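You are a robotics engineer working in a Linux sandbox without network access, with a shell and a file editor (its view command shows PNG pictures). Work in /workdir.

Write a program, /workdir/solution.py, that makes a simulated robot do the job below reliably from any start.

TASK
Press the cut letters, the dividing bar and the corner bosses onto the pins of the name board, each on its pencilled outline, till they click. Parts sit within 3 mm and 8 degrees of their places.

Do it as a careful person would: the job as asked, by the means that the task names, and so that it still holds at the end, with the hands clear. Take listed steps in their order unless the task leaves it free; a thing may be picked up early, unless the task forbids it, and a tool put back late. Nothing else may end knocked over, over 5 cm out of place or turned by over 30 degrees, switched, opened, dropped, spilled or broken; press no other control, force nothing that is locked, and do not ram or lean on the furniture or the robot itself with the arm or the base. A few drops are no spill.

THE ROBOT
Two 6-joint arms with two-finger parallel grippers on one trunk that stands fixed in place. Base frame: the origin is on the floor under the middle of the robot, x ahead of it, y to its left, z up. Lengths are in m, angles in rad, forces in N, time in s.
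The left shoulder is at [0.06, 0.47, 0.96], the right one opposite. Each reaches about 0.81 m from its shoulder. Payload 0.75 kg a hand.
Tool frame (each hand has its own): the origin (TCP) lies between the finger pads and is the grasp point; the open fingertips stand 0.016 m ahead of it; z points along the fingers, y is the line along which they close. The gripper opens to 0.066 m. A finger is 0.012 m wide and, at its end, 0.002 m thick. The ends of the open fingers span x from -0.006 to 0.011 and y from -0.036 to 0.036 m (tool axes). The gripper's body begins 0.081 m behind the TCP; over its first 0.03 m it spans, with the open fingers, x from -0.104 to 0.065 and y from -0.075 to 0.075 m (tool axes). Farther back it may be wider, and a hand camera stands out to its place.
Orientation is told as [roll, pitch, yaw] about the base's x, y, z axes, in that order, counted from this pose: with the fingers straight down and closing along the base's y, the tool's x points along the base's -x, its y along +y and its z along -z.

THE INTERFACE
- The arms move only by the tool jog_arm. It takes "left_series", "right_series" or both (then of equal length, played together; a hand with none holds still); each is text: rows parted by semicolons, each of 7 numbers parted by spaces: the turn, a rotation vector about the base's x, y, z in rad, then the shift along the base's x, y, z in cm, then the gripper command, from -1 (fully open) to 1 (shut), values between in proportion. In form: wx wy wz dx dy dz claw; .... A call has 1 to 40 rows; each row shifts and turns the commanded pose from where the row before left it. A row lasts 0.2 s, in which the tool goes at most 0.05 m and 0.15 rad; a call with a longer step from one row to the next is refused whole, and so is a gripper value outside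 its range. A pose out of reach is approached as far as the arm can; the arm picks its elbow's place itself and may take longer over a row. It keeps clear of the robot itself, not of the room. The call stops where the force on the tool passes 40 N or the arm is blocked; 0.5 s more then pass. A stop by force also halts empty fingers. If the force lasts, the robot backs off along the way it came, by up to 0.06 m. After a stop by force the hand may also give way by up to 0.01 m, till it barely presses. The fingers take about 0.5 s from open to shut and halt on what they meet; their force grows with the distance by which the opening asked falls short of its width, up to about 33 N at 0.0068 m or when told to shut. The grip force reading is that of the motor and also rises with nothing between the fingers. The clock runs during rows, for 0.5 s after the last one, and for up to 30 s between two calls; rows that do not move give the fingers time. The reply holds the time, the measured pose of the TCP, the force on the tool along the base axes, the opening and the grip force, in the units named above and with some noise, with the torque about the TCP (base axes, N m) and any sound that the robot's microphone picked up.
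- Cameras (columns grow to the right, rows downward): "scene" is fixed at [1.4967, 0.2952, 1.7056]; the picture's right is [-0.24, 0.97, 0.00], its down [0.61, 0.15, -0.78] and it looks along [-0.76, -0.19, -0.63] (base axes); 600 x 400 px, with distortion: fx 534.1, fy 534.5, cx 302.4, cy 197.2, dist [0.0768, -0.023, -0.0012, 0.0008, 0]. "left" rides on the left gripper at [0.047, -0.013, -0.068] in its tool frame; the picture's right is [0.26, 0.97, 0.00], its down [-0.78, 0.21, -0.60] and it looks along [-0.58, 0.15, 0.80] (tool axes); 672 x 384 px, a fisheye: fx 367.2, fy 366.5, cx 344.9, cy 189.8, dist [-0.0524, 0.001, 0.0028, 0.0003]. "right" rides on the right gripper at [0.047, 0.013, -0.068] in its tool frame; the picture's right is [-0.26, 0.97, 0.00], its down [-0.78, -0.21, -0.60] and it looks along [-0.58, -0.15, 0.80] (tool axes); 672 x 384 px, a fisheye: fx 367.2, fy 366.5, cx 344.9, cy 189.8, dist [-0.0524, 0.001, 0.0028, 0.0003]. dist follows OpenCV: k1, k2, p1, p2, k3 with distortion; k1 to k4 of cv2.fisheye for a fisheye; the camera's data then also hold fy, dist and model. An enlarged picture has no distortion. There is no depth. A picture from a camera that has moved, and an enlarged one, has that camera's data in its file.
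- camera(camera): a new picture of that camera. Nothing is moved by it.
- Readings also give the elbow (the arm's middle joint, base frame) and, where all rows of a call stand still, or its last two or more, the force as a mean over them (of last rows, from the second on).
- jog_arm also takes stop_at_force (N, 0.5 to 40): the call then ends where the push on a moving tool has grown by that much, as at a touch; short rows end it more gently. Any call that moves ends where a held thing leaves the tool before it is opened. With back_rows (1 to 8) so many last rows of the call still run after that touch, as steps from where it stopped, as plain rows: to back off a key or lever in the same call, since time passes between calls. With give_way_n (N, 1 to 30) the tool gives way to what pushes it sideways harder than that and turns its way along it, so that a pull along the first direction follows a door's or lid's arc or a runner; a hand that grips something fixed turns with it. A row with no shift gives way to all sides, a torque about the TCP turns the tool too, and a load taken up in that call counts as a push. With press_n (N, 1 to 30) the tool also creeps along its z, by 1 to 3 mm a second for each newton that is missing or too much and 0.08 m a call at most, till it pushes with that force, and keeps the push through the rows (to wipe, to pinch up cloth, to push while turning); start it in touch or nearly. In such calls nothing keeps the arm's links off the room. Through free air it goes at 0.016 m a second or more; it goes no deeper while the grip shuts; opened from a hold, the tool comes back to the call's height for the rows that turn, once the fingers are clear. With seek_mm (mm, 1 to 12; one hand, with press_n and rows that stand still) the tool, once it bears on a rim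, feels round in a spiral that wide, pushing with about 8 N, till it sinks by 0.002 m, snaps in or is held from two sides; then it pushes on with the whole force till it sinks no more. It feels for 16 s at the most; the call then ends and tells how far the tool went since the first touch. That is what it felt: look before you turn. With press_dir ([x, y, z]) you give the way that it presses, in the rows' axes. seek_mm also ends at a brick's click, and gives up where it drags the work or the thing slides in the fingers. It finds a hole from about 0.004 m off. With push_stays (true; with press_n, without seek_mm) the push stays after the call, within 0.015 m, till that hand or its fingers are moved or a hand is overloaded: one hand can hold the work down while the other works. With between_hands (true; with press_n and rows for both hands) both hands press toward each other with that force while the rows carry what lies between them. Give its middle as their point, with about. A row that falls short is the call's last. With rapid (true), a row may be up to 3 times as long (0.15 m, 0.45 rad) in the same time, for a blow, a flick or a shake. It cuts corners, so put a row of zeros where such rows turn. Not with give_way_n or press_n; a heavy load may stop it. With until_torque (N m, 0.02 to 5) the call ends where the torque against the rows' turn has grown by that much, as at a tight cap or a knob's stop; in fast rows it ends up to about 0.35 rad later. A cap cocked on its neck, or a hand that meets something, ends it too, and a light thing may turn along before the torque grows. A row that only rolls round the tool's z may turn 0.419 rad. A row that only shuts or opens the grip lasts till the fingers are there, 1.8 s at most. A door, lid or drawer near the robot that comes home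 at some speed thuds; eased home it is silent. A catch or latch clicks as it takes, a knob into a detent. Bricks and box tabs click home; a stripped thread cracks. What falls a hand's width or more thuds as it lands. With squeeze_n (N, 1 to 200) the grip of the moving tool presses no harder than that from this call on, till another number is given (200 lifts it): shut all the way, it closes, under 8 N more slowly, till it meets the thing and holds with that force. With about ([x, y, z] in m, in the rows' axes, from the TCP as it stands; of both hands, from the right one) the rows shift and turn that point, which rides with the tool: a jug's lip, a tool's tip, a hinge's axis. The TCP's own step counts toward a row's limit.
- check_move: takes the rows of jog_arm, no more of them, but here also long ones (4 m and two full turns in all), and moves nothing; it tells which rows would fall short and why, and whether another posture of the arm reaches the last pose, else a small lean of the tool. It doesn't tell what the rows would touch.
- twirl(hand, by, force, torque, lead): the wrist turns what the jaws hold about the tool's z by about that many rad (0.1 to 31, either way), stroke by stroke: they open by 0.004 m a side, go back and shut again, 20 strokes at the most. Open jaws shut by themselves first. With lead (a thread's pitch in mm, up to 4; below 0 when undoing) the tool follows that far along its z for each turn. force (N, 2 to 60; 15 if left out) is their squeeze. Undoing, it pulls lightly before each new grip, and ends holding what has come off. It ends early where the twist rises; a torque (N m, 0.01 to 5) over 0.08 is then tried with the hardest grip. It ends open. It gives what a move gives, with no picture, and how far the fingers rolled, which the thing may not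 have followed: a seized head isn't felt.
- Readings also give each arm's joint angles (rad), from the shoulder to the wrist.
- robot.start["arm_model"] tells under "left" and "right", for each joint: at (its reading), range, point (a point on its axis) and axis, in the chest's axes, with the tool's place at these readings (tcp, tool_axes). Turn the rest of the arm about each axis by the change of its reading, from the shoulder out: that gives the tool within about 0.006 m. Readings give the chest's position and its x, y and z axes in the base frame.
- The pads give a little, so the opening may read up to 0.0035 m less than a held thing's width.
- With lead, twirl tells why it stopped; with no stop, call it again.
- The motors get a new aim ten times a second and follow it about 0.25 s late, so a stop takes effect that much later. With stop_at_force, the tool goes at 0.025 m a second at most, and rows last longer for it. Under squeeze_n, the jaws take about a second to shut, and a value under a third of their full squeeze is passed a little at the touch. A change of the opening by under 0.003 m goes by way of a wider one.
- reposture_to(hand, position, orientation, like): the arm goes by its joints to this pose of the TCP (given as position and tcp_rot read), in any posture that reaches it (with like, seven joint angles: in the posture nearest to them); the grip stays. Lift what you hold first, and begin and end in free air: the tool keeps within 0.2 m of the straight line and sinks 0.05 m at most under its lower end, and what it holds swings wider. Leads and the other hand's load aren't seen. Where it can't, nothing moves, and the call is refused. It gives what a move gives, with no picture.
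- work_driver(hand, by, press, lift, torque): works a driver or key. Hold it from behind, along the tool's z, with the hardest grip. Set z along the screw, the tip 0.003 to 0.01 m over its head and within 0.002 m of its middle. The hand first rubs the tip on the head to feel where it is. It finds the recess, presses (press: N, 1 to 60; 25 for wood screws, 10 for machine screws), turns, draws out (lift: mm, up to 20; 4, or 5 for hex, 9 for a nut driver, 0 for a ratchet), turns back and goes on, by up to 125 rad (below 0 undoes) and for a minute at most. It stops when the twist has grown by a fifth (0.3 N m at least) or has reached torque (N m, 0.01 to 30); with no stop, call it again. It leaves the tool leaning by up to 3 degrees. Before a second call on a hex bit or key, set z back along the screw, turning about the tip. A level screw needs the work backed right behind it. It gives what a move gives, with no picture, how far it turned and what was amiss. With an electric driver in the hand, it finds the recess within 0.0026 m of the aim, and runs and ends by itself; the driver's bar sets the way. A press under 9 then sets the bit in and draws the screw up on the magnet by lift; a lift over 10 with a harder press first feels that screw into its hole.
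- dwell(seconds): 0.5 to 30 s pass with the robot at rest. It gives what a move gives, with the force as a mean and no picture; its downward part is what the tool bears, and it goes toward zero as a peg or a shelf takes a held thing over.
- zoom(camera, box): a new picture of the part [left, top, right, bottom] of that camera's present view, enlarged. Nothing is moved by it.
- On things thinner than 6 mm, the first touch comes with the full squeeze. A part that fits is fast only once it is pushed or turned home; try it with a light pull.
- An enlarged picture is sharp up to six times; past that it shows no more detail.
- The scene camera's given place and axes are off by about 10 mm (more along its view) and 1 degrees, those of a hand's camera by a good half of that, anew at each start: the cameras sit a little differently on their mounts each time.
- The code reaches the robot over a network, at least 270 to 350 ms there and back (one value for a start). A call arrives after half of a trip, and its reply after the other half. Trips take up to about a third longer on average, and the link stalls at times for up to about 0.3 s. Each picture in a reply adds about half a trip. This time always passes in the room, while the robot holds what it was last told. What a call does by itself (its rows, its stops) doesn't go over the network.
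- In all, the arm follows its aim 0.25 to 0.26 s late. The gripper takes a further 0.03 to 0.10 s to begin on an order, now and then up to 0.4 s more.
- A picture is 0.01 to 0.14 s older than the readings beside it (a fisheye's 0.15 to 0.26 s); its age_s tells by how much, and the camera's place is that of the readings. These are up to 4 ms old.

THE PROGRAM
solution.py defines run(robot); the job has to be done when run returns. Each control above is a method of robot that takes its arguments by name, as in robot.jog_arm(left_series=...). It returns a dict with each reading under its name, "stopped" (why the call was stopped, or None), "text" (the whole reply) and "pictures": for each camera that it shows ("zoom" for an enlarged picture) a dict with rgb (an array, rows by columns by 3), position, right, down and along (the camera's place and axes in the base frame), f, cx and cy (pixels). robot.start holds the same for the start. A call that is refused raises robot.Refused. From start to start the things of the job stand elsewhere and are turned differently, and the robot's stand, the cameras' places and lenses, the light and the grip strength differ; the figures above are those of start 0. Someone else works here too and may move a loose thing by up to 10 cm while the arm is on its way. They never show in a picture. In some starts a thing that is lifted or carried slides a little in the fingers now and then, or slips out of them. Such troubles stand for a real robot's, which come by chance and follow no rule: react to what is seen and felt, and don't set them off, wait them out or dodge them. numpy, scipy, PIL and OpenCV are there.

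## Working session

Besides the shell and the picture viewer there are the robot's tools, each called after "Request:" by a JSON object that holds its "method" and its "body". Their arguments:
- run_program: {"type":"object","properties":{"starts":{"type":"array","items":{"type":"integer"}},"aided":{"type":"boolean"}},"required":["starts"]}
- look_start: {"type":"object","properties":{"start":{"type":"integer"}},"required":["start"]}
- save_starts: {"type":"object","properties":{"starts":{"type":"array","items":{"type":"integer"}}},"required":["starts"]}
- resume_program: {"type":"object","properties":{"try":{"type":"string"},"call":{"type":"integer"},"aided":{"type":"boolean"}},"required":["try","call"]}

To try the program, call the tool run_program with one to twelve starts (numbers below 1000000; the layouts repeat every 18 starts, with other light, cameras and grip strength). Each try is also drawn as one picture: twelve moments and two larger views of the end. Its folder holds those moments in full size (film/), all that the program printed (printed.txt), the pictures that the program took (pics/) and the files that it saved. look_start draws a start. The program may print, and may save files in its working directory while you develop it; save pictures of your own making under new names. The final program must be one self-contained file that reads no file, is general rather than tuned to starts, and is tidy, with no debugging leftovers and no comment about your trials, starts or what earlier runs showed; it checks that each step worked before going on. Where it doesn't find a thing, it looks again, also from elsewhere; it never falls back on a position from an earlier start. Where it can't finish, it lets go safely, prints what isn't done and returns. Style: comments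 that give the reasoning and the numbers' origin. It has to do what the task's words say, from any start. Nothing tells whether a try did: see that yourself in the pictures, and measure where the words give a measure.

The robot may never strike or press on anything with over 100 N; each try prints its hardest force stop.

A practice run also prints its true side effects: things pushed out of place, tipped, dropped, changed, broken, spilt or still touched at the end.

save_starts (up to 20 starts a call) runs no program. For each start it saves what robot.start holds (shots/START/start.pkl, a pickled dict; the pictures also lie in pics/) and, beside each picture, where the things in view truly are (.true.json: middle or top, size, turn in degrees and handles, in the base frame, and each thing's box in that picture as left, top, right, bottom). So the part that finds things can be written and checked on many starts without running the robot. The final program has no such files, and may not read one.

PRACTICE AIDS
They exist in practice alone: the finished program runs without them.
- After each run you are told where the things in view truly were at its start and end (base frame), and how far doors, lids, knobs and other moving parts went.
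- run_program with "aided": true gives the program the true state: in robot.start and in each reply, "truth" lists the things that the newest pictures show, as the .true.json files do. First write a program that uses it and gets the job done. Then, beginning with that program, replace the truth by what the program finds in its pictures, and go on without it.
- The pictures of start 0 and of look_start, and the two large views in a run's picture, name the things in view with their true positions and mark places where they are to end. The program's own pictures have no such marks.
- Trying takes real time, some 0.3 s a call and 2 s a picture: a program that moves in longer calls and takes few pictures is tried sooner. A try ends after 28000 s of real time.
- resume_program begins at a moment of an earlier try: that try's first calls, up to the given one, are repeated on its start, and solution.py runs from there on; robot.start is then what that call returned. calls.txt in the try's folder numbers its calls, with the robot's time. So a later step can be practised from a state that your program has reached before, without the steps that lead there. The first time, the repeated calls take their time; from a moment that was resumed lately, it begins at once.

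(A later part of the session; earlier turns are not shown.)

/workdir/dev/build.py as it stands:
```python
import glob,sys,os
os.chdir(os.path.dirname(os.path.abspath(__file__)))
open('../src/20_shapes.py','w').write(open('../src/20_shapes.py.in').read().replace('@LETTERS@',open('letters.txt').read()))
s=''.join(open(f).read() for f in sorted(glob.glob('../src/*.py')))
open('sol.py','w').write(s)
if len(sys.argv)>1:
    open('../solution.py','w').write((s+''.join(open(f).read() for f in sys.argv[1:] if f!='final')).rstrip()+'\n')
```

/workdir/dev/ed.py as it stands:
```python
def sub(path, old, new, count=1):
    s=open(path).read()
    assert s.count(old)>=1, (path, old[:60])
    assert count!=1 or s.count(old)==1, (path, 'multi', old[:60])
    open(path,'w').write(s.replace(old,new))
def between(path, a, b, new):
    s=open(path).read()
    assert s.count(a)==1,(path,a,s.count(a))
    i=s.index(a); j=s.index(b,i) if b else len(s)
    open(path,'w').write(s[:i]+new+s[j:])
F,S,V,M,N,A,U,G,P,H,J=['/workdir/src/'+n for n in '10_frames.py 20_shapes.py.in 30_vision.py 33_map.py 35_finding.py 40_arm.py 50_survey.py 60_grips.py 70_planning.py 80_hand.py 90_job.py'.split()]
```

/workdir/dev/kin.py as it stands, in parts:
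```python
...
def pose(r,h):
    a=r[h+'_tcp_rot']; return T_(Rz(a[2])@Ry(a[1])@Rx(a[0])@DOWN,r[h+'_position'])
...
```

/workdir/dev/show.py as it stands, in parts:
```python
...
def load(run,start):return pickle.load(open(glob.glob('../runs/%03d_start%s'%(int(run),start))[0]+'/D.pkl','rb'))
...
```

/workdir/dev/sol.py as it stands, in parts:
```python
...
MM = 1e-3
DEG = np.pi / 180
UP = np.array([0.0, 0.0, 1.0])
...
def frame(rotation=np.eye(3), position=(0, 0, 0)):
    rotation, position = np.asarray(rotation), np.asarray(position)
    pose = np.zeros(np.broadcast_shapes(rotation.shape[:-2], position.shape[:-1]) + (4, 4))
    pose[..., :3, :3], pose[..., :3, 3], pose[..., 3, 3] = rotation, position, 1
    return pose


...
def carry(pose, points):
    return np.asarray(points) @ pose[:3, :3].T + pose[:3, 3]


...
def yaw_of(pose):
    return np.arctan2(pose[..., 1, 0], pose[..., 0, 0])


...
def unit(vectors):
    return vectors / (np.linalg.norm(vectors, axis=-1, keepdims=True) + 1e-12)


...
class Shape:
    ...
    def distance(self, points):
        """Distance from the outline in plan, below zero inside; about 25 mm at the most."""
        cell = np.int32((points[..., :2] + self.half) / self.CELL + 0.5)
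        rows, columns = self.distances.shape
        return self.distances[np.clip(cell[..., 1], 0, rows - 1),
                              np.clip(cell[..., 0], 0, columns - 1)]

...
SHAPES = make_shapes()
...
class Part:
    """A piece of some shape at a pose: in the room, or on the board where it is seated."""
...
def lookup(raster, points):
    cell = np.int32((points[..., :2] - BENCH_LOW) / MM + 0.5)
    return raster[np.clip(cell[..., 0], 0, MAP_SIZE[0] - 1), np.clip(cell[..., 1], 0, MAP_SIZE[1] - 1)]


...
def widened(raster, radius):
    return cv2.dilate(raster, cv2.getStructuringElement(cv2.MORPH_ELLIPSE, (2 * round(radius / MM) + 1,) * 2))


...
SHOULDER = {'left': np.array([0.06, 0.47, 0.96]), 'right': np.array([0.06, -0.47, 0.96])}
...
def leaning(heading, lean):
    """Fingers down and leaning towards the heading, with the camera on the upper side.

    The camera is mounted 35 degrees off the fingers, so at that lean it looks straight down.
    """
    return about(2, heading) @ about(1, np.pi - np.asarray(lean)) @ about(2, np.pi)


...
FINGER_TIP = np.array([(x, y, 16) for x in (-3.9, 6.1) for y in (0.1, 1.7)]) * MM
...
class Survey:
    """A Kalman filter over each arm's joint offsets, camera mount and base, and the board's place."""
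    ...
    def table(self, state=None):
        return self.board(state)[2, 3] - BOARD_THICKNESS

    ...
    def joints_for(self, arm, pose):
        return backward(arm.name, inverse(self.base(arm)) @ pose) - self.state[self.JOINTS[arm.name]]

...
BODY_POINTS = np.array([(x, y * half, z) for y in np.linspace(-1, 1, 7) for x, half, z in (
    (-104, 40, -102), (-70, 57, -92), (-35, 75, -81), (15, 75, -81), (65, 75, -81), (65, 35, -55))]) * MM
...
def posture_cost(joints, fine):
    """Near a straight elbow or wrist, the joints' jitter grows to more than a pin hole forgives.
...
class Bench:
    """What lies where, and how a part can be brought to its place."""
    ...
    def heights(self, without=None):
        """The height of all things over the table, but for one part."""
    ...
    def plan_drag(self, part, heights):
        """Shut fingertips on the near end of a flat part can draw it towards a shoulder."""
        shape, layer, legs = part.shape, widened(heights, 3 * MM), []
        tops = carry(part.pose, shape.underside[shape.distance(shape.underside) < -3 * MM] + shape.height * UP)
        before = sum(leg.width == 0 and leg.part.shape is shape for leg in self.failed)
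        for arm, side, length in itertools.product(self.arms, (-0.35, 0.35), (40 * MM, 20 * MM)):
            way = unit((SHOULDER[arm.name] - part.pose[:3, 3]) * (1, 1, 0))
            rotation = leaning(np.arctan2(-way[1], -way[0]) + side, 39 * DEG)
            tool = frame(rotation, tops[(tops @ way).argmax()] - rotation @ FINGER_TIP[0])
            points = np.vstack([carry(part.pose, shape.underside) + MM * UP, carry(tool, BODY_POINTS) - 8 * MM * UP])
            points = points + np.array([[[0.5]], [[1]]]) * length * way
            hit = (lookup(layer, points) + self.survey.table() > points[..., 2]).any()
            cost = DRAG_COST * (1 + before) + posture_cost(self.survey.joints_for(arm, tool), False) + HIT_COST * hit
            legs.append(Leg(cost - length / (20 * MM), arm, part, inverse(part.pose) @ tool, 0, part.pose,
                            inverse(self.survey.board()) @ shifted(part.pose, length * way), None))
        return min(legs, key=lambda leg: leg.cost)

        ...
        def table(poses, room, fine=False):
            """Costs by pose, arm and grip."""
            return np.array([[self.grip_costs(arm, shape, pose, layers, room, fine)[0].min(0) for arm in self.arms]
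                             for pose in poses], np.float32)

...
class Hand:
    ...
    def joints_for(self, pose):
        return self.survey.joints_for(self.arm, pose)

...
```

```bash
cd /workdir; cat src/40_arm.py src/50_survey.py; cat dev/x_debug.py; cat dev/x_probe.py; cat dev/ov.sh
```

```text
# ---------------------------------------------------------------------------------------------
# The arms. Lengths and ranges are those of robot.start["arm_model"]. The six joints are waist,
# shoulder, elbow, forearm roll, wrist pitch and wrist roll.
# ---------------------------------------------------------------------------------------------

SENSE = {'left': -1.0, 'right': 1.0}
SHOULDER = {'left': np.array([0.06, 0.47, 0.96]), 'right': np.array([0.06, -0.47, 0.96])}
UPPER_ARM, UPPER_BEND = np.hypot(0.3, 0.05955), np.arctan2(0.05955, 0.3)
FOREARM, HAND = 0.3, 0.1997
LOWEST = np.array([-3.05, -1.81, 0.4, -3.05, -1.83, -3.05])     # the elbow stays short of straight
HIGHEST = np.array([3.05, 1.22, 3.1, 3.05, 2.19, 3.05])
WRIST_REACH = 0.575     # from the shoulder, with the elbow still 25 degrees from straight
FULL_OPENING = 66 * MM
BEAM_FRONT, BEAM_TOP = 0.195, 0.845     # the robot's own cross-beam, with 12 mm to spare

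# Corners of the hand in the tool frame: fingertips, body, and the bracket that stands out behind.
HAND_CORNERS = np.array([(x, side * y, z) for side in (-1, 1) for x, y, z in (
    (-6, 36, 16), (8, 36, 16), (65, 75, -81), (-35, 75, -81), (-104, 40, -102))]) * MM


def forward(name, joints):
    """The tool's pose at these joint angles."""
    waist, shoulder, elbow, roll, pitch, twist = np.moveaxis(joints, -1, 0)
    sense = SENSE[name]
    plane = about(2, sense * waist)
    forearm = plane @ about(1, shoulder + elbow)
    tool = forearm @ about(2, sense * roll) @ about(1, pitch) @ about(2, sense * twist)
    return frame(tool, SHOULDER[name] + (plane @ about(1, shoulder + UPPER_BEND))[..., 2]
                 * UPPER_ARM + forearm[..., 2] * FOREARM + tool[..., 2] * HAND)


def backward(name, pose):
    """Joint angles for a pose of the tool. Out of reach, the elbow comes out below its range."""
    sense = SENSE[name]
    x, y, z = np.moveaxis(pose[..., :3, 3] - pose[..., :3, 2] * HAND - SHOULDER[name], -1, 0)
    bend = np.arccos(np.clip((x * x + y * y + z * z - UPPER_ARM ** 2 - FOREARM ** 2)
                             / (2 * UPPER_ARM * FOREARM), -1, 1))
    upper = np.arctan2(np.hypot(x, y), z) - np.arctan2(FOREARM * np.sin(bend),
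                                                       UPPER_ARM + FOREARM * np.cos(bend))
    bearing = np.arctan2(y, x)
    wrist = about(1, -upper - bend) @ about(2, -bearing) @ pose[..., :3, :3]
    return np.stack([sense * bearing, upper - UPPER_BEND, bend + UPPER_BEND,
                     sense * np.arctan2(wrist[..., 1, 2], wrist[..., 0, 2]),
                     np.arccos(np.clip(wrist[..., 2, 2], -1, 1)),
                     sense * np.arctan2(wrist[..., 2, 1], -wrist[..., 2, 0])], -1)


def leaning(heading, lean):
    """Fingers down and leaning towards the heading, with the camera on the upper side.

    The camera is mounted 35 degrees off the fingers, so at that lean it looks straight down.
    """
    return about(2, heading) @ about(1, np.pi - np.asarray(lean)) @ about(2, np.pi)


def swing(name, start, end, middle, hub):
    """Tool poses that keep a part level, and its middle (tool frame) over the table, in case it slips.

    The hand turns about the upright only, and never through pointing straight out, where the wrist
    roll ends. Pointing back it reaches less far, so there the straight way bends towards the hub, a
    spot on the table close to the arm. Only if that isn't enough is the hand set more upright.
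    """
    ends = shifted(np.array([start, end]) @ frame(position=middle), -SHOULDER[name])
    bearings = np.arctan2(ends[:, 1, 3], ends[:, 0, 3])
    sideways = (np.arctan2(ends[:, 0, 1], -ends[:, 1, 1]) - bearings) % (2 * np.pi)
    rest = turn_of(start[:3, :3].T @ about(2, -np.diff(sideways + bearings)[0]) @ end[:3, :3])
    shares = np.linspace(0, 1, 150)
    line = np.linspace(*ends[:, :3, 3], len(shares))
    spots = line + shares[:, None, None] * (hub - SHOULDER[name] - line) * (1, 1, 0)
    headings = np.arctan2(spots[..., 1], spots[..., 0]) + np.interp(shares, (0, 1), sideways)
    rotation = about(2, headings - headings[0, 0]) @ start[:3, :3] @ turned(np.outer(shares, rest))
    wrist = (spots - rotation @ (middle + HAND * UP)) * (1, 1, 0)
    radius = np.linalg.norm(wrist, axis=-1)
    excess = np.maximum(radius - radius[0, [0, -1]].max(initial=WRIST_REACH), 0)
    best = excess.argmin(0), np.arange(len(shares))
    upright = turned(np.cross(unit(wrist[best]), UP) * excess[best][:, None] / (0.9 * HAND))
    poses = frame(upright @ rotation[best], SHOULDER[name] + spots[best]) @ frame(position=-middle)
    # A row is 20 mm long or turns by 0.08 rad.
    steps = inverse(poses[:-1]) @ poses[1:]
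    rows = np.cumsum(np.maximum(np.linalg.norm(steps[:, :3, 3], axis=1) / 0.02,
                                np.linalg.norm(turn_of(steps[:, :3, :3]), axis=1) / 0.08))
    return poses[np.unique(np.r_[0, np.flatnonzero(np.diff(np.floor(rows))) + 1, len(rows)])]


def parking(name, eye):
    """Folded up beside the shoulder, and turned inwards if it would hide the bench from this eye."""
    joints = np.array([(waist, -0.55, 2.0, 0, 1.6, 0) for waist in (0, 0.5, 1.0, 1.3, 1.6)])
    rays = carry_all(forward(name, joints), HAND_CORNERS) - eye
    behind = eye + rays * (BEAM_TOP - 0.1 - eye[2]) / np.minimum(rays[..., 2:], -MM)
    hidden = (behind[..., 0] > BEAM_FRONT + 0.13) & (np.abs(behind[..., 1]) < 0.75)
    return joints[hidden.sum(1).argmin()]


class Trouble(Exception):
    """A step didn't work out; the text says what was seen or felt."""


class Arm:
    """One arm, moved by its joints so that each joint's friction can be made up for.

    A joint stays put until the command leads it by enough. SLACK is half the width of that dead
    band; `sag`, its middle, is learnt from where the joints come to rest.
    """
    SLACK = np.array([2, 20, 5, 3, 4, 3]) * 1e-3
    CLOSE = np.array([1.2, 2, 3, 6, 5, 8]) * 1e-3       # each moves the tool by about 1 mm or less
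    STIFFNESS = np.array([80, 230, 200, 12, 60, 5.0])   # N m / rad, from each joint's give under load

    def __init__(self, robot, name):
        self.robot, self.name = robot, name
        self.claw, self.clicks, self.pops = -1.0, 0, []
        self.parked = parking(name, np.array(robot.start['pictures']['scene']['position']))
        self.read(robot.start)
        self.command, self.aim = self.told, self.joints
        self.sag = np.array([0, 0.024, 0, 0, 0, 0])
        self.mount = inverse(self.told) @ camera_pose(robot.start['pictures'][name])

    def read(self, reply):
        self.reply = reply
        self.opening = reply[self.name + '_grip_width']
        self.force = np.array(reply[self.name + '_force'])
        self.joints = np.delete(reply[self.name + '_joint angles'], 2)
        roll, pitch, yaw = reply[self.name + '_tcp_rot']
        self.refine(frame(about(2, yaw) @ about(1, pitch) @ about(0, roll) @ about(1, np.pi),
                          reply[self.name + '_position']))
        self.listen(reply)

    def listen(self, reply):
        """A part snaps as it catches on its pins, and pops if it is prised loose again."""
        heard = str(reply.get('heard'))
        self.clicks += heard.count('snap') + heard.count('click') - heard.count('pop')
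        self.pops += [self.told[:3, 3]] * heard.count('pop')

    def refine(self, told):
        """The joint angles come in steps of 0.1 degree, the tool's pose to 1 mrad and 0.1 mm."""
        pose, noise = forward(self.name, self.joints), np.repeat([1e-3, 0.1 * MM], 3)
        slope = np.array([change_between(pose, near) / 1e-5 / noise
                          for near in forward(self.name, self.joints + 1e-5 * np.eye(6))])
        self.told = told
        self.joints = self.joints + np.linalg.solve(slope @ slope.T + np.eye(6) / 1.5e-3 ** 2,
                                                    slope @ (change_between(pose, told) / noise))

    def play(self, aims):
        """Send the arm through these commanded joint angles, a row or more for each."""
        rows, command, before = [], self.command, self.aim
        for aim in np.clip(aims, LOWEST, HIGHEST):
            step = change_between(command, forward(self.name, aim))
            pieces = int(max(np.linalg.norm(step[:3]) / 0.14, np.linalg.norm(step[3:]) / 0.045)) + 1
            for piece in range(1, pieces + 1):
                joints = before + (aim - before) * piece / pieces
                pose = forward(self.name, joints)
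                numbers = np.r_[turn_of(pose[:3, :3] @ command[:3, :3].T),
                                (pose[:3, 3] - command[:3, 3]) * 100, self.claw]
                rows.append((' '.join(f'{n:.6f}' for n in numbers), pose, joints))
                command = pose
            before = aim
        for first in range(0, len(rows), 40):
            batch = rows[first:first + 40]
            series = {self.name + '_series': '; '.join(row[0] for row in batch)}
            self.read(self.robot.jog_arm(**series))
            _, self.command, self.aim = batch[-1]
            why = self.reply['stopped'] or any('out of reach' in key for key in self.reply) and 'it fell short'
            if why:
                self.take_up_again()
                raise Trouble(f'the {self.name} arm stopped: {why}')

    def take_up_again(self):
        """A call that is cut short leaves the command at an unknown pose, so set a known one."""
        for lift in (0, 0.03, 0.1):     # higher up, if the robot finds itself in the way
            self.aim = self.joints - self.sag - (0, lift, 0, 0, 0, 0)
            self.command = forward(self.name, self.aim)
            angles = Rotation.from_matrix(self.command[:3, :3] @ about(1, np.pi)).as_euler('xyz')
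            with contextlib.suppress(self.robot.Refused):
                return self.read(self.robot.reposture_to(
                    hand=self.name, position=self.command[:3, 3].tolist(), orientation=angles.tolist(),
                    like=np.insert(self.aim, 2, 0).tolist()))
        self.command, self.aim = self.told, self.joints

    def follow(self, path):
        """Go through these joint angles, each joint led by its slack in the way that it turns."""
        start, path = self.joints, np.array(path)
        way = np.diff(np.vstack([start, path]), axis=0)
        turning = np.abs(path - start).max(0) > 0.5 * self.CLOSE
        lead = np.sign(way) * self.SLACK - self.sag
        aims = np.where(turning, np.vstack([start + lead[0], path + lead]), self.aim)
        self.play(np.vstack([aims, aims[-1:]]))

        lag = (self.joints - self.aim) - (self.sag - np.sign(way[-1]) * self.SLACK)
        self.sag = self.sag + 0.8 * lag * turning

    def glide(self, joints, pace=15 * MM):
        """Go straight to nearby joint angles; `pace` is the length of a row."""
        step = change_between(forward(self.name, self.joints), forward(self.name, joints))
        count = int(max(np.linalg.norm(step[3:]), np.linalg.norm(step[:3]) * HAND) / pace) + 1
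        self.follow(np.linspace(self.joints, joints, count + 1)[1:])

    def settle(self, joints, tries=4):
        """Glide there again and again, till the joints read right."""
        for _ in range(tries):
            off = np.abs(joints - self.joints) > self.CLOSE
            if not off.any():
                return
            self.glide(np.where(off, joints, self.joints))

    def route(self, joints):
        count = int((np.abs(joints - self.joints) / [0.07, 0.07, 0.09, 0.14, 0.14, 0.14]).max()) + 2
        return np.linspace(self.joints, joints, count)

    def travel(self, joints, floor):
        """Go there by the joints, with the shoulder raised wherever the hand is under the floor."""
        path = self.route(joints)
        for _ in range(3):
            corners = carry_all(forward(self.name, path), HAND_CORNERS)
            radius = np.linalg.norm((corners - SHOULDER[self.name])[..., :2], axis=-1)
            path[:, 1] -= (np.maximum(floor - corners[..., 2], 0) / (radius + 0.05)).max(1)
        self.follow(np.vstack([path[:1], path, path[-1:], joints]))

    def set_opening(self, opening):
        """The fingers go to this opening with the next move."""
        self.claw = float(np.clip(1 - 2 * opening / FULL_OPENING, -1, 1))

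    def open_to(self, opening):
        self.set_opening(opening)
        self.play([self.aim])


# ---------------------------------------------------------------------------------------------
# Calibration. The joints read a few degrees wrong and the cameras sit a little off, but these
# errors stay the same for a whole start, so every view of the board refines them.
# ---------------------------------------------------------------------------------------------

# A finger's corners (mm) in the tool frame, y counted outwards from the pad; from its silhouette.
FINGER_TIP = np.array([(x, y, 16) for x in (-3.9, 6.1) for y in (0.1, 1.7)]) * MM
FINGER_TAPER = (np.array([(x, y, -14) for x in (-14.4, 12.0) for y in (3.0, 15.1)]) * MM
                - FINGER_TIP) / (30 * MM)


def finger_corners(opening, side, length):
    corners = np.vstack([FINGER_TIP, FINGER_TIP + FINGER_TAPER * length])
    return (corners + (0, opening / 2, 0)) * (1, side, 1)


def finger_edges(opening, eye):
    edges = np.vstack([silhouette(finger_corners(opening, side, 30 * MM), eye, FINGER)
                       for side in (-1, 1)])
    return edges[edges[:, 2] > -12 * MM]


class Survey:
    """A Kalman filter over each arm's joint offsets, camera mount and base, and the board's place."""
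    JOINTS = {'left': slice(0, 6), 'right': slice(18, 24)}
    MOUNTS = {'left': slice(6, 12), 'right': slice(24, 30)}
    BASES = {'left': slice(12, 18), 'right': slice(30, 36)}
    BOARD = slice(36, 40)       # x, y, z and yaw

    def __init__(self, scene_camera):
        self.scene_camera = scene_camera
        self.forget()

    def forget(self):
        """Begin anew. The hand lies 2 to 6 degrees and some millimetres from where it is read."""
        joints = [0.025, 0.01, 0.01, 0.05, 0.04, 0.05]
        mount = [0.6 * DEG] * 3 + [4 * MM] * 3
        base = [0.005, 0.005, 0.001, 6 * MM, 6 * MM, 3 * MM]
        self.state = np.zeros(40)
        self.cov = np.diag(np.array((joints + mount + base) * 2 + [0] * 4) ** 2)

    def board(self, state=None):
        return level(*(self.state if state is None else state)[self.BOARD])

    def table(self, state=None):
        return self.board(state)[2, 3] - BOARD_THICKNESS

    def loosen_board(self, shift, turn, height=0.0):
        """The board lies loose: allow for its having been moved by about this much."""
        self.cov[self.BOARD, self.BOARD] += np.diag([shift, shift, height, turn]) ** 2

    def move_board(self, pose, shift, turn):
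        """The board has been slid to this pose, give or take the shift and turn."""
        self.state[self.BOARD] = *pose[:2, 3], self.board()[2, 3], yaw_of(pose)
        self.loosen_board(shift, turn)

    def mount(self, arm, state=None):
        return arm.mount @ nudge((self.state if state is None else state)[self.MOUNTS[arm.name]])

    def base(self, arm, state=None):
        shoulder = frame(position=SHOULDER[arm.name])
        change = (self.state if state is None else state)[self.BASES[arm.name]]
        return shoulder @ nudge(change) @ inverse(shoulder)

    def tool(self, arm, state=None, joints=None):
        """Where the tool truly is when the joints read like this (or as they do now)."""
        offsets = (self.state if state is None else state)[self.JOINTS[arm.name]]
        return self.base(arm, state) @ forward(arm.name, (arm.joints if joints is None else joints) + offsets)

    def joints_for(self, arm, pose):
        return backward(arm.name, inverse(self.base(arm)) @ pose) - self.state[self.JOINTS[arm.name]]

    def camera(self, arm, state=None):
        return self.tool(arm, state) @ self.mount(arm, state)

    def slope(self, view):
        pose = view(self.state)
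        return pose, np.column_stack([change_between(pose, view(self.state + step)) / 1e-5
                                      for step in np.eye(len(self.state)) * 1e-5])

    def expect(self, view, noise):
        """Pose and covariance of view(state), a thing's pose in a camera with this noise."""
        pose, slope = self.slope(view)
        into_thing = adjoint(inverse(pose))
        return pose, slope @ self.cov @ slope.T + into_thing @ noise @ into_thing.T

    def learn(self, view, prior, result):
        """Take in a fit that was made with the prior from expect, or with a wider one."""
        _, slope = self.slope(view)
        gain = self.cov @ slope.T @ np.linalg.inv(prior)
        state = self.state
        for _ in range(3):
            state = self.state + gain @ (change_between(view(state), result.pose)
                                         + slope @ (state - self.state))
        self.state, self.cov = state, self.cov - gain @ (prior - result.cov) @ gain.T




# ======== dev tracing (not part of the final program) ========
import pickle, time, functools, traceback
np.set_printoptions(suppress=True, linewidth=220, precision=2)
LOG = []; TF = open('trace.txt', 'w'); DEPTH = [0]; T0 = time.time(); SIM = [0]
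def c6(c): return np.r_[c[:3] / DEG, c[3:] / MM]
def tr(*a):
    print('%5.0f' % SIM[0], ' ' * DEPTH[0], *a, file=TF, flush=True)
def hook(owner, name, after=None, before=None, quiet=False):
    f = getattr(owner, name) if not isinstance(owner, dict) else owner[name]
    @functools.wraps(f)
    def g(*a, **k):
        if not quiet: tr(name, before(*a, **k) if before else ''); DEPTH[0] += 1
        try:
            r = f(*a, **k)
        except Trouble as e:
            if not quiet: tr('!!', name, e)
            raise
        finally:
            if not quiet: DEPTH[0] -= 1
        if after: after(r, *a, **k)
        return r
    if isinstance(owner, dict): owner[name] = g
    else: setattr(owner, name, g)
def _read(r, a, reply):
    SIM[0] = reply.get('time', SIM[0])
    if reply.get('heard') or reply.get('stopped'): tr('  HEARD', reply.get('heard'), 'STOP', reply.get('stopped'))
hook(Arm, 'read', _read, quiet=True)
def _look(p, h, *a, **k):
    LOG.append(dict(tag='%d' % SIM[0], arm=h.arm.name, jpg=cv2.imencode('.jpg', np.uint8(p.rgb), [1, 97, cv2.IMWRITE_JPEG_SAMPLING_FACTOR, 0x111111])[1], f=p.f, centre=p.centre, told=p.told,
                    joints=h.arm.joints, opening=h.arm.opening, state=h.survey.state.copy(), mount=h.survey.mount(h.arm), camera=h.survey.camera(h.arm), held=h.held, fits=[],
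                    seated=[(q.shape.name, q.pose) for q in h.bench.seated.values()]))
    p.log = LOG[-1]; tr('  pic', len(LOG) - 1)
hook(Hand, 'look', _look, quiet=True)
_enlarge0, LAST = enlarge, {}
def enlarge(robot, camera, *a):
    r = _enlarge0(robot, camera, *a); LAST[camera] = r; return r
_see_bar0 = Hand.see_bar
def _see_bar(h, pose, cov):
    r = _see_bar0(h, pose, cov); p = Picture(LAST['scene']['pictures']['zoom']); b = inverse(h.survey.scene_camera) @ h.survey.board()
    LOG.append(dict(tag='bar%d' % SIM[0], jpg=cv2.imencode('.jpg', np.uint8(p.rgb), [1, 97, cv2.IMWRITE_JPEG_SAMPLING_FACTOR, 0x111111])[1], f=p.f, centre=p.centre, told=p.told, camera=h.survey.scene_camera, board=h.survey.board(), pose=pose, cov=cov, truth=LAST['scene'].get('truth'),
                    seated=[(q.shape.name, q.pose) for q in h.bench.seated.values()], fits=[(np.float32(f[0](f[1].pose)[::2]), f[1].pose) for f in (RECENT[-6], max(RECENT[-5:], key=lambda f: f[1].found))]))
    tr('  pic', len(LOG) - 1, 'shares %.2f' % RECENT[-6][1].share, [int(f[1].found) for f in RECENT[-5:]], RECENT[-1][1].share.round(2))
    return r
Hand.see_bar = _see_bar
RECENT = []
def truth_bar(h):
    return ''
_fit0, _search0, INSEARCH = fit, search, [0]
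def _note(what, p, model, guess, r):
    if hasattr(p, 'log') and not INSEARCH[0]:
        e = model(r.pose); p.log['fits'].append((np.float32(e[::2]), r.pose))
        tr('   %s %s %.2f %d' % (what, sorted(set(np.int32(e[:, 6]).tolist())), r.share, r.found), c6(change_between(guess, r.pose)))
def fit(p, model, guess, *a, **k):
    r = _fit0(p, model, guess, *a, **k); RECENT[:] = RECENT[-6:] + [(model, r)]; _note('fit', p, model, guess, r); return r
def search(p, model, guess, *a, **k):
    INSEARCH[0] += 1
    r = _search0(p, model, guess, *a, **k); INSEARCH[0] -= 1; _note('search', p, model, guess, r); return r
def _creep(r, h, goal, drop):
    tr('  c', c6(change_between(goal, h.tool() @ h.held)), 'drop %.1f' % (drop / MM), 'lag', np.round((h.arm.joints - h.arm.aim) * 1e3, 1), 'F', h.arm.force)
hook(Hand, 'creep', _creep, quiet=True)
hook(Hand, 'measure', lambda g, h, home: tr('  REL', c6(change_between(g, h.tool() @ h.held)), 'q', h.arm.joints), quiet=True)
hook(Hand, 'settle_at', lambda r, h, pose, n: tr('  settled', n, r * 1e3, 'sag', np.round(h.arm.sag * 1e3), 'F', h.arm.force), quiet=True)
hook(Hand, 'inspect', lambda r, h, *a: tr('  FINAL beside %.2f' % (r[0] / MM), r[1] / MM))
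hook(Hand, 'see_bar', lambda r, h, p, c: tr('  bar', c6(change_between(np.eye(4), p)), '->', c6(change_between(np.eye(4), r)), truth_bar(h)), quiet=True)
hook(Hand, 'approach', lambda r, h, l: r or tr('  REPLAN', l.part.shape.name, l.part.pose[:3, 3] * 1e3, yaw_of(l.part.pose) / DEG))
hook(Hand, 'drag')
hook(Hand, 'take', lambda r, h, leg: tr('  opening %.1f of %.1f' % (h.arm.opening / MM, leg.width / MM), 'held-grip', c6(change_between(inverse(leg.grip), h.held))))
hook(Hand, 'thread_on', lambda r, h, home: tr('  threaded', r))
hook(Hand, 'calibrate', lambda r, h: tr('  state', h.survey.state[h.survey.JOINTS[h.arm.name].start:][:18] * 1e3, h.survey.state[36:]))
for n in ('carry_to', 'lay_down', 'release', 'line_up', 'push_on', 'put_back'): hook(Hand, n)
_press0 = Hand.press
def _press(h, *args):
    play = h.arm.play; z0 = level(*args[0]); rel = inverse(h.tool()) @ z0
    def p(*a, **k):
        play(*a, **k); tr('  p', c6(change_between(z0, h.tool() @ rel)), 'F', h.arm.force, 'op %.1f' % (h.arm.opening / MM))
    h.arm.play = p
    try: return _press0(h, *args)
    finally: del h.arm.play
Hand.press = _press
hook(Job, 'carry_out', before=lambda j, l: '===== %s %s cost %.1f place %s from %s to %s lean %.0f real %.0f' % (l.arm.name, l.part.shape.name, l.cost, l.place, l.start[:3, 3] * 1e3, l.goal[:3, 3] * 1e3, 180 - tilt_of(l.grip) / DEG, time.time() - T0))
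def _stock(r, j, p, seen):
    tr('  stock', [(q.shape.name, *np.round(q.pose[:3, 3] * 1e3).astype(int).tolist(), int(yaw_of(q.pose) / DEG)) for q in j.bench.loose], 'missing', [s.name for s in j.missing()], 'board', j.survey.state[36:] * 1e3)
    LOG.append(dict(tag='scene%d' % SIM[0], jpg=cv2.imencode('.jpg', np.uint8(np.clip(p.rgb, 0, 255)), [1, 95])[1], f=p.f, centre=p.centre, told=p.told, camera=j.survey.scene_camera, board=j.survey.board(),
                    seated=[(q.shape.name, q.pose) for q in j.bench.seated.values()],
                    fits=[(np.float32(q.shape.model(inverse(j.survey.scene_camera) @ q.pose)[::3]), inverse(j.survey.scene_camera) @ q.pose) for q in j.bench.loose]))
    tr('  pic', len(LOG) - 1)
hook(Job, 'take_stock', _stock)
hook(Job, 'draw_nearer', lambda r, j, h, d: tr('  board off', (j.survey.board() - j.survey.scene_camera @ j.first_seen)[:2, 3] * 1e3), quiet=True)
hook(Bench, 'best_slide', lambda r, *a: r is None or tr('  slid', r * 1e3), quiet=True)
for n in ('scene', 'measure_all'): hook(Job, n)
hook(Job, 'look_around', before=lambda j: 'MISSING %s' % [s.name for s in j.missing()] if j.missing() else '')
_run0 = run
def run(robot):
    try: _run0(robot)
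    finally:
        pickle.dump(LOG, open('D.pkl', 'wb')); print('sim %.0f real %.0f' % (SIM[0], time.time() - T0))
def run(robot):
    np.set_printoptions(suppress=True, linewidth=220, precision=1)
    job = Job(robot); job.prepare()
    arm = job.bench.arms[1]; hand = job.use(arm); b = job.bench
    layer = widened(b.heights(), 12 * MM)
    for lean in (54, 60):
        best = None
        for x in np.arange(0.45, 0.7, 0.01):
            for y in np.arange(-0.45, 0.0, 0.01):
                for side in (-0.6, -0.4, 0.4, 0.6):
                    rot = leaning(np.arctan2(y + 0.47, x - 0.06) + side, lean * DEG)
                    pose = frame(rot, np.array([x, y, job.survey.table() + 0.055]) - rot @ PINCH)
                    pts = carry(pose, np.vstack([BODY_POINTS[0::5], PINCH]))
                    if lookup(layer, pts).max() > 0 or lookup(b.table_top, pts).min() < 1: continue
                    c = posture_cost(hand.joints_for(pose), True)
                    if best is None or c < best[0]: best = c, pose
        print(lean, best[0], best[1][:3, 3] * 1e3)
        arm.set_opening(0.03); hand.travel(hand.joints_for(shifted(best[1], 0.03 * UP))); hand.settle_at(best[1], 3)
        for i in range(24):
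            arm.play([arm.aim + hand.joints_for(shifted(hand.tool(), -2 * MM * UP)) - arm.joints])
            t = hand.tool()
            print('pinch %.1f bracket %.1f lean %.1f' % ((carry(t, PINCH)[2] - job.survey.table()) / MM, (carry(t, BODY_POINTS)[:, 2].min() - job.survey.table()) / MM, 180 - tilt_of(t) / DEG), arm.force)
            if arm.force[2] > 9: break
        enlarge(robot, 'scene', tuple((carry(inverse(job.survey.scene_camera), carry(t, np.array([-0.05, 0, -0.06])))[:2] / carry(inverse(job.survey.scene_camera), t[:3, 3])[2])), 0.14)
        hand.rise(0.05)
#!/bin/bash
# usage: ov.sh RUN START : one line per leg
awk '/=====/{if(l)print l; l=$1" "$4" "$5" c"$7" p"$9} /HEARD/{l=l" ["$3($5=="None"?"":" "$5" "$6" "$7" "$8" "$9)"]"} /threaded/{l=l" "$3} /FINAL/{l=l" F"$4} /push_on/{l=l" PUSH"} /!! carry_out/{$1=$2=$3="";l=l" !!"$0} /slid/{if($0!~/\[0\. 0\. 0\.\]/ && $0!=s){l=l" slid";s=$0}} /MISSING/{l=l" LOOK"} END{print l}' /workdir/runs/$(printf %03d $1)_start$2/trace.txt | cut -c1-190
```

```bash
cd /workdir/dev; python3 build.py; cat > p11.py <<'E'
import pickle,sys,time
from sol import *
np.set_printoptions(suppress=True,linewidth=200,precision=2)
class A:
    def __init__(s,n):s.name=n
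B,F,H,_,top=pickle.load(open('maps/map28.pkl','rb'))
sv=Survey(None);sv.state[sv.BOARD]=*B[:3,3],yaw_of(B);b=Bench(sv,[A('left'),A('right')])
b.loose=[Part(SHAPES[k],p) for k,p in F];b.clutter=np.float32(H);b.table_top=np.float32(top)
print('board',B[:3,3],yaw_of(B)/DEG)
for p in b.loose: print(p.shape.name,p.pose[:3,3]*1e3,[round(np.linalg.norm((p.pose[:3,3]-s)[:2]),3) for s in SHOULDER.values()])
part=[p for p in b.loose if p.shape.name=='ni'][0];heights=b.heights(part)
shape, layer = part.shape, widened(heights, 3 * MM)
tops = carry(part.pose, shape.underside[shape.distance(shape.underside) < -3 * MM] + shape.height * UP)
for arm, side, length in itertools.product(b.arms, (-0.35, 0.35), (40 * MM, 20 * MM)):
    way = unit((SHOULDER[arm.name] - part.pose[:3, 3]) * (1, 1, 0))
    rotation = leaning(np.arctan2(-way[1], -way[0]) + side, 39 * DEG)
    tool = frame(rotation, tops[(tops @ way).argmax()] - rotation @ FINGER_TIP[0])
    p1=carry(part.pose, shape.underside) + MM * UP;p2=carry(tool, BODY_POINTS) - 8 * MM * UP
    o=[]
    for points in (p1,p2):
        points = points + np.array([[[0.5]], [[1]]]) * length * way
        o.append((lookup(layer, points) + sv.table() - points[..., 2]).max()*1e3)
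    q=sv.joints_for(arm,tool)
    print(arm.name,side,length,o,q,posture_cost(q,False))
E
python3 p11.py
```

```text
board [0.45 0.17 0.75] -93.0
bar [ 472.61 -239.01  739.5 ] [np.float64(0.82), np.float64(0.473)]
o [404.51 426.65 738.71] [np.float64(0.347), np.float64(0.961)]
ni [629.08  36.38 739.11] [np.float64(0.715), np.float64(0.762)]
boss [381.04 512.07 739.04] [np.float64(0.324), np.float64(1.033)]
ya [581.9  405.37 738.85] [np.float64(0.526), np.float64(1.019)]
la [621.34 330.35 739.31] [np.float64(0.578), np.float64(0.978)]
boss [454.92 467.64 739.2 ] [np.float64(0.395), np.float64(1.017)]
da [486.82 -55.19 738.88] [np.float64(0.677), np.float64(0.595)]
na [521.87 560.54 739.54] [np.float64(0.471), np.float64(1.129)]
boss [ 570.45 -100.05  739.43] [np.float64(0.765), np.float64(0.63)]
boss [394.99 -42.37 739.14] [np.float64(0.612), np.float64(0.543)]
o [ 470.92 -130.55  739.05] [np.float64(0.728), np.float64(0.533)]
aa [ 542.91 -309.67  739.52] [np.float64(0.917), np.float64(0.509)]
left -0.35 0.04 [np.float64(0.13028260588654472), np.float64(-19.903663364452818)] [0.57 1.13 0.83 0.49 0.61 2.39] 1.0085446761670045
left -0.35 0.02 [np.float64(0.13028260588654472), np.float64(-19.903663364452818)] [0.57 1.13 0.83 0.49 0.61 2.39] 1.0085446761670045
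left 0.35 0.04 [np.float64(0.13028260588654472), np.float64(-19.903663364452818)] [ 0.72  1.12  0.84 -0.48  0.6  -2.4 ] 0.8134077701551363
left 0.35 0.02 [np.float64(0.13028260588654472), np.float64(-19.903663364452818)] [ 0.72  1.12  0.84 -0.48  0.6  -2.4 ] 0.8134077701551363
right -0.35 0.04 [np.float64(0.13028260588654472), np.float64(-20.795624616953056)] [ 0.8   1.44  0.2  -0.33  0.9  -2.6 ] inf
right -0.35 0.02 [np.float64(0.13028260588654472), np.float64(-20.795624616953056)] [ 0.8   1.44  0.2  -0.33  0.9  -2.6 ] inf
right 0.35 0.04 [np.float64(0.13028260588654472), np.float64(-20.782756532939594)] [0.65 1.44 0.2  0.34 0.9  2.59] inf
right 0.35 0.02 [np.float64(0.13028260588654472), np.float64(-29.142711237993502)] [0.65 1.44 0.2  0.34 0.9  2.59] inf
```

```bash
cd /workdir/dev; python3 - <<'E'
from ed import *
sub(P,"""            points = np.vstack([carry(part.pose, shape.underside) + MM * UP, carry(tool, BODY_POINTS) - 8 * MM * UP])
""","""            points = np.vstack([carry(part.pose, shape.underside + 4 * MM * UP),
                                carry(tool, BODY_POINTS) - 8 * MM * UP])
""")
E
python3 build.py x_debug.py; python3 p10.py 2>&1 | head -3; cat p6.py; bash ov.sh 27 64; ls ../runs | tail -15
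```

```text
309 [  0.   5.  10.  15.  80.  85.  90.  95. 100. 125. 130. 135. 140. 145. 150. 155. 170. 175. 180. 185. 190. 260. 265. 270. 275. 280. 305. 310. 315. 320. 325. 330. 335. 350. 355.]
ni 10.813407770155136 0 left [597.26  60.62 739.11] [ 0.72  1.12  0.84 -0.48  0.6  -2.4 ]
[381.04 512.07] l>5(30>30 n28 j0.07 p0.6) l=0(35>35 n52 j0.23 p0.3) l=0(30>40 n44 j0.27 p0.3) l=0(30>40 n36 j0.23 p0.4) l=0(30>40 n25 j0.21 p0.6) l=0(30>40 n32 j0.21 p0.5) l=0(30>40 n17 j0.15 p0.7) l=0(30>40 n19 j0.16 p0.6) 16s
import pickle,sys,time
from sol import *
np.set_printoptions(suppress=True,linewidth=200,precision=2)
class A:
    def __init__(s,n):s.name=n

for n in eval(sys.argv[1]):
    B,F,H,_,top=pickle.load(open('maps/map%d.pkl'%n,'rb'));t0=time.time()
    sv=Survey(None);sv.state[sv.BOARD]=*B[:3,3],yaw_of(B);b=Bench(sv,[A('left'),A('right')])
    b.loose=[Part(SHAPES[k],p) for k,p in F];b.clutter=np.float32(H);b.table_top=np.float32(top);o='';slid=np.zeros(3)
    depth=ndimage.distance_transform_edt(top)-ndimage.distance_transform_edt(1-b.table_top)
    for kind in (RED,BLUE,BRASS):
        for it in range(30):
            parts=[p for p in b.loose if p.shape.kind==kind]
            if not parts:break
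            leg=b.next_leg(parts);sh=leg.part.shape
            if leg.cost>NO_GOOD:o+=' FAIL:'+sh.name;b.loose.remove(leg.part);continue
            a,z=leg.start@leg.grip,sv.board()@leg.goal@leg.grip;a[2,3]=z[2,3]=.786
            path=swing(leg.arm.name,a,z,inverse(leg.grip)[:3,3],b.hub(leg.arm));assert np.allclose(path[0],a) and np.allclose(path[-1],z,atol=1e-6)
            q=sv.joints_for(leg.arm,path);d=lookup(depth,(path@inverse(leg.grip))[:,:3,3])
            x=''
            if d.min()<min(d[0],d[-1],15)-3:x+='{out %.0f}'%d.min()
            if np.abs(np.diff(q,axis=0)).max()>.25 or (q<LOWEST).any() or (q>HIGHEST).any():x+='{jump %.2f}'%np.abs(np.diff(q,axis=0)).max()
            if max(tilt_of(p@inverse(leg.grip)) for p in path)>.05:x+="{tilt %.0f}"%(max(tilt_of(p@inverse(leg.grip)) for p in path)/DEG)
            if tilt_of(leg.grip)<140*DEG:x+='{LEAN%.0f}'%(180-tilt_of(leg.grip)/DEG)
            s0=sv.joints_for(leg.arm,leg.start@leg.grip)[1]
            if s0>1.08:x+='{s%.2f}'%s0
            if q[:,1].max()>1.1:x+='{sw%.2f}'%q[:,1].max()
            if len(path)>45:x+='{n%d}'%len(path)
            if leg.place is None:
                leg.part.pose=sv.board()@leg.goal;o+=' %s:%s>%.0f%s'%(leg.arm.name[0],sh.name,leg.cost,'TBL'[round(leg.goal[2,3]/.012)+1])+x
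            else:
                q=sv.joints_for(leg.arm,sv.board()@leg.goal@leg.grip)
                b.loose.remove(leg.part);b.seated[leg.place]=Part(sh,leg.goal);o+=' %s:%s=%.0f'%(leg.arm.name[0],sh.name,leg.cost)+('(e%.1f)'%q[2] if q[2]<1.05 else '')+('(S%.2f)'%q[1] if q[1]>1.08 else '')+x
                if kind!=BRASS:
                    s=b.best_slide([p for i,p in enumerate(PLACES) if i not in b.seated],slid,(sv.board()@leg.goal@leg.grip)[:3,3])
                    if s is not None:slid+=s;sv.move_board(shifted(sv.board(),s),0,0);o+=' SLIDE%s'%(s[:2]*1e3)
    print(n,o,'%.0fs'%(time.time()-t0),flush=True)
118 right aa c6.2 pNone
199 left o c0.1 p2 True [snap] F0.40
292 right o c0.3 p7 True [snap] F0.15
373 left la c0.6 p5 True [snap] F0.51
451 left ya c0.5 p6 True [snap] F0.17
518 left aa c0.8 p0 True [snap] F0.17
600 left da c1.2 p3 True [snap] F0.10
669 left na c1.4 p1 True [snap] F0.16
741 left ni c5.3 p4 True [snap] F0.22
824 right bar c5.4 pNone
873 left bar c0.3 p8 True [snap] F0.20
950 left boss c0.1 p11 True [snap] F0.29
1015 left boss c0.1 p9 True [snap] F0.24
1093 left boss c0.2 p12 True [snap] F0.25
1148 right boss c1.6 p10 True [snap] F0.22
025_start37
025_start41
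025_start43
025_start46
026_start30
027_start48
027_start49
027_start50
027_start51
027_start52
027_start53
027_start54
027_start55
027_start64
027_start65
```

```bash
cd /workdir; ls shots | tr '\n' ' '; ls shots/10 shots/10/pics; python3 - <<'E'
import json,glob,numpy as np
S=[np.array([.06,.47]),np.array([.06,-.47])]
rows=[]
for d in glob.glob('/workdir/shots/*'):
    n=int(d.split('/')[-1])
    f=glob.glob(d+'/**/*scene*.true.json',recursive=True)
    if not f: continue
    t=json.load(open(f[0]))
    t=t if isinstance(t,list) else t.get('things',t)
    o=[]
    for k in t:
        p=k.get('middle') or k.get('top')
        o.append((round(min(np.linalg.norm(np.array(p[:2])-s) for s in S),3),k['name']))
    rows.append((n%18,n,sorted(o)[::-1][:2]))
for r in sorted(rows):
    if r[0] in (0,10,12): print(r)
E
```

```text
0 1 10 1000 1001 1002 1003 1004 1005 1006 1007 1008 1009 1010 1011 1012 1013 1014 1015 1016 1017 1018 1019 1020 1021 1022 1023 1024 1025 1026 1027 1028 1029 1030 1031 1032 1033 1034 1035 1036 1037 1038 1039 1040 1041 1042 1043 1044 1045 1046 1047 1048 1049 1050 1051 1052 1053 1054 1055 1056 1057 1058 1059 11 12 13 14 15 16 17 2 3 4 5 6 7 8 9 shots/10:
pics
start.pkl

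shots/10/pics:
000_left.json
000_left.png
000_left.true.json
000_right.json
000_right.png
000_right.true.json
000_scene.json
000_scene.png
000_scene.true.jsonTraceback (most recent call last):
  File "<stdin>", line 13, in <module>
  File "<stdin>", line 13, in <genexpr>
TypeError: 'NoneType' object is not subscriptable
```

```bash
cd /workdir; head -c 900 shots/10/pics/000_scene.true.json; echo
```

```text
{"time_s": 0.0, "things": [{"name": "name board", "centre": [0.451, 0.17, 0.75], "size": [0.32, 0.19, 0.021], "yaw": -93.0, "tilt": 0, "foot_top_z": [0.74, 0.761], "box": [282, 166, 452, 266]}, {"name": "cut letter", "centre": [0.54, -0.31, 0.746], "size": [0.06, 0.036, 0.012], "yaw": 149.0, "tilt": 0, "foot_top_z": [0.74, 0.752], "box": [154, 320, 181, 355]}, {"name": "cut letter", "centre": [0.526, 0.56, 0.746], "size": [0.052, 0.052, 0.012], "yaw": -177.0, "tilt": 0, "foot_top_z": [0.74, 0.752], "box": [504, 164, 534, 182]}, {"name": "cut letter", "centre": [0.47, -0.13, 0.746], "size": [0.037, 0.032, 0.012], "yaw": 79.0, "tilt": 0, "foot_top_z": [0.74, 0.752], "box": [236, 260, 256, 277]}, {"name": "cut letter", "centre": [0.486, -0.055, 0.746], "size": [0.051, 0.052, 0.012], "yaw": -83.0, "tilt": 0, "foot_top_z": [0.74, 0.752], "box": [269, 246, 294, 275]}, {"name": "cut letter", "c
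```

```bash
cd /workdir; python3 - <<'E'
import json,glob,numpy as np
S=[np.array([.06,.47]),np.array([.06,-.47])]
rows=[]
for d in glob.glob('/workdir/shots/*'):
    n=int(d.split('/')[-1])
    t=json.load(open(d+'/pics/000_scene.true.json'))['things']
    o=[]
    for k in t:
        p=k['centre']
        o.append((float(round(min(np.linalg.norm(np.array(p[:2])-s) for s in S),3)),k['name']))
    rows.append((n%18,n,sorted(o)[::-1][:2]))
for r in sorted(rows):
    if r[0] in (0,10,12): print(r)
E
grep -n "=====" runs/027_start64/trace.txt | grep " ni "; grep "state" runs/027_start64/trace.txt | head -3; grep "state" runs/025_start46/trace.txt | head -3; grep "=====" runs/025_start46/trace.txt | grep " ni "
```

```text
(0, 0, [(0.718, 'cut letter'), (0.691, 'corner boss')])
(0, 1008, [(0.718, 'cut letter'), (0.691, 'corner boss')])
(0, 1026, [(0.719, 'cut letter'), (0.69, 'corner boss')])
(0, 1044, [(0.718, 'cut letter'), (0.691, 'corner boss')])
(10, 10, [(0.716, 'cut letter'), (0.629, 'corner boss')])
(10, 1000, [(0.716, 'cut letter'), (0.629, 'corner boss')])
(10, 1018, [(0.716, 'cut letter'), (0.629, 'corner boss')])
(10, 1036, [(0.716, 'cut letter'), (0.629, 'corner boss')])
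(10, 1054, [(0.716, 'cut letter'), (0.629, 'corner boss')])
(12, 12, [(0.727, 'corner boss'), (0.659, 'cut letter')])
(12, 1002, [(0.727, 'corner boss'), (0.659, 'cut letter')])
(12, 1020, [(0.727, 'corner boss'), (0.659, 'cut letter')])
(12, 1038, [(0.727, 'corner boss'), (0.659, 'cut letter')])
(12, 1056, [(0.727, 'corner boss'), (0.659, 'cut letter')])
515:  741  carry_out ===== left ni cost 5.3 place 4 from [620.81  41.01 743.68] to [-101.   -47.5    0. ] lean 39 real 966
   54     state [ 13.48 -11.23  15.06 -96.95  61.53  94.07   1.91   8.46  -1.57  -0.09  -1.92  -3.55   6.92  -3.43  -0.01  -0.28  -0.74   0.56] [ 0.44  0.18  0.75 -1.62]
  110     state [ 9.18 -6.43  3.57 18.62  0.45  2.01  4.13  0.54  2.27  0.11  0.92 -5.97  1.31 -4.01  0.01 -1.05  1.03 -0.61] [ 0.44  0.18  0.76 -1.63]grep: runs/025_start46/trace.txt: No such file or directory
grep: runs/025_start46/trace.txt: No such file or directory
```

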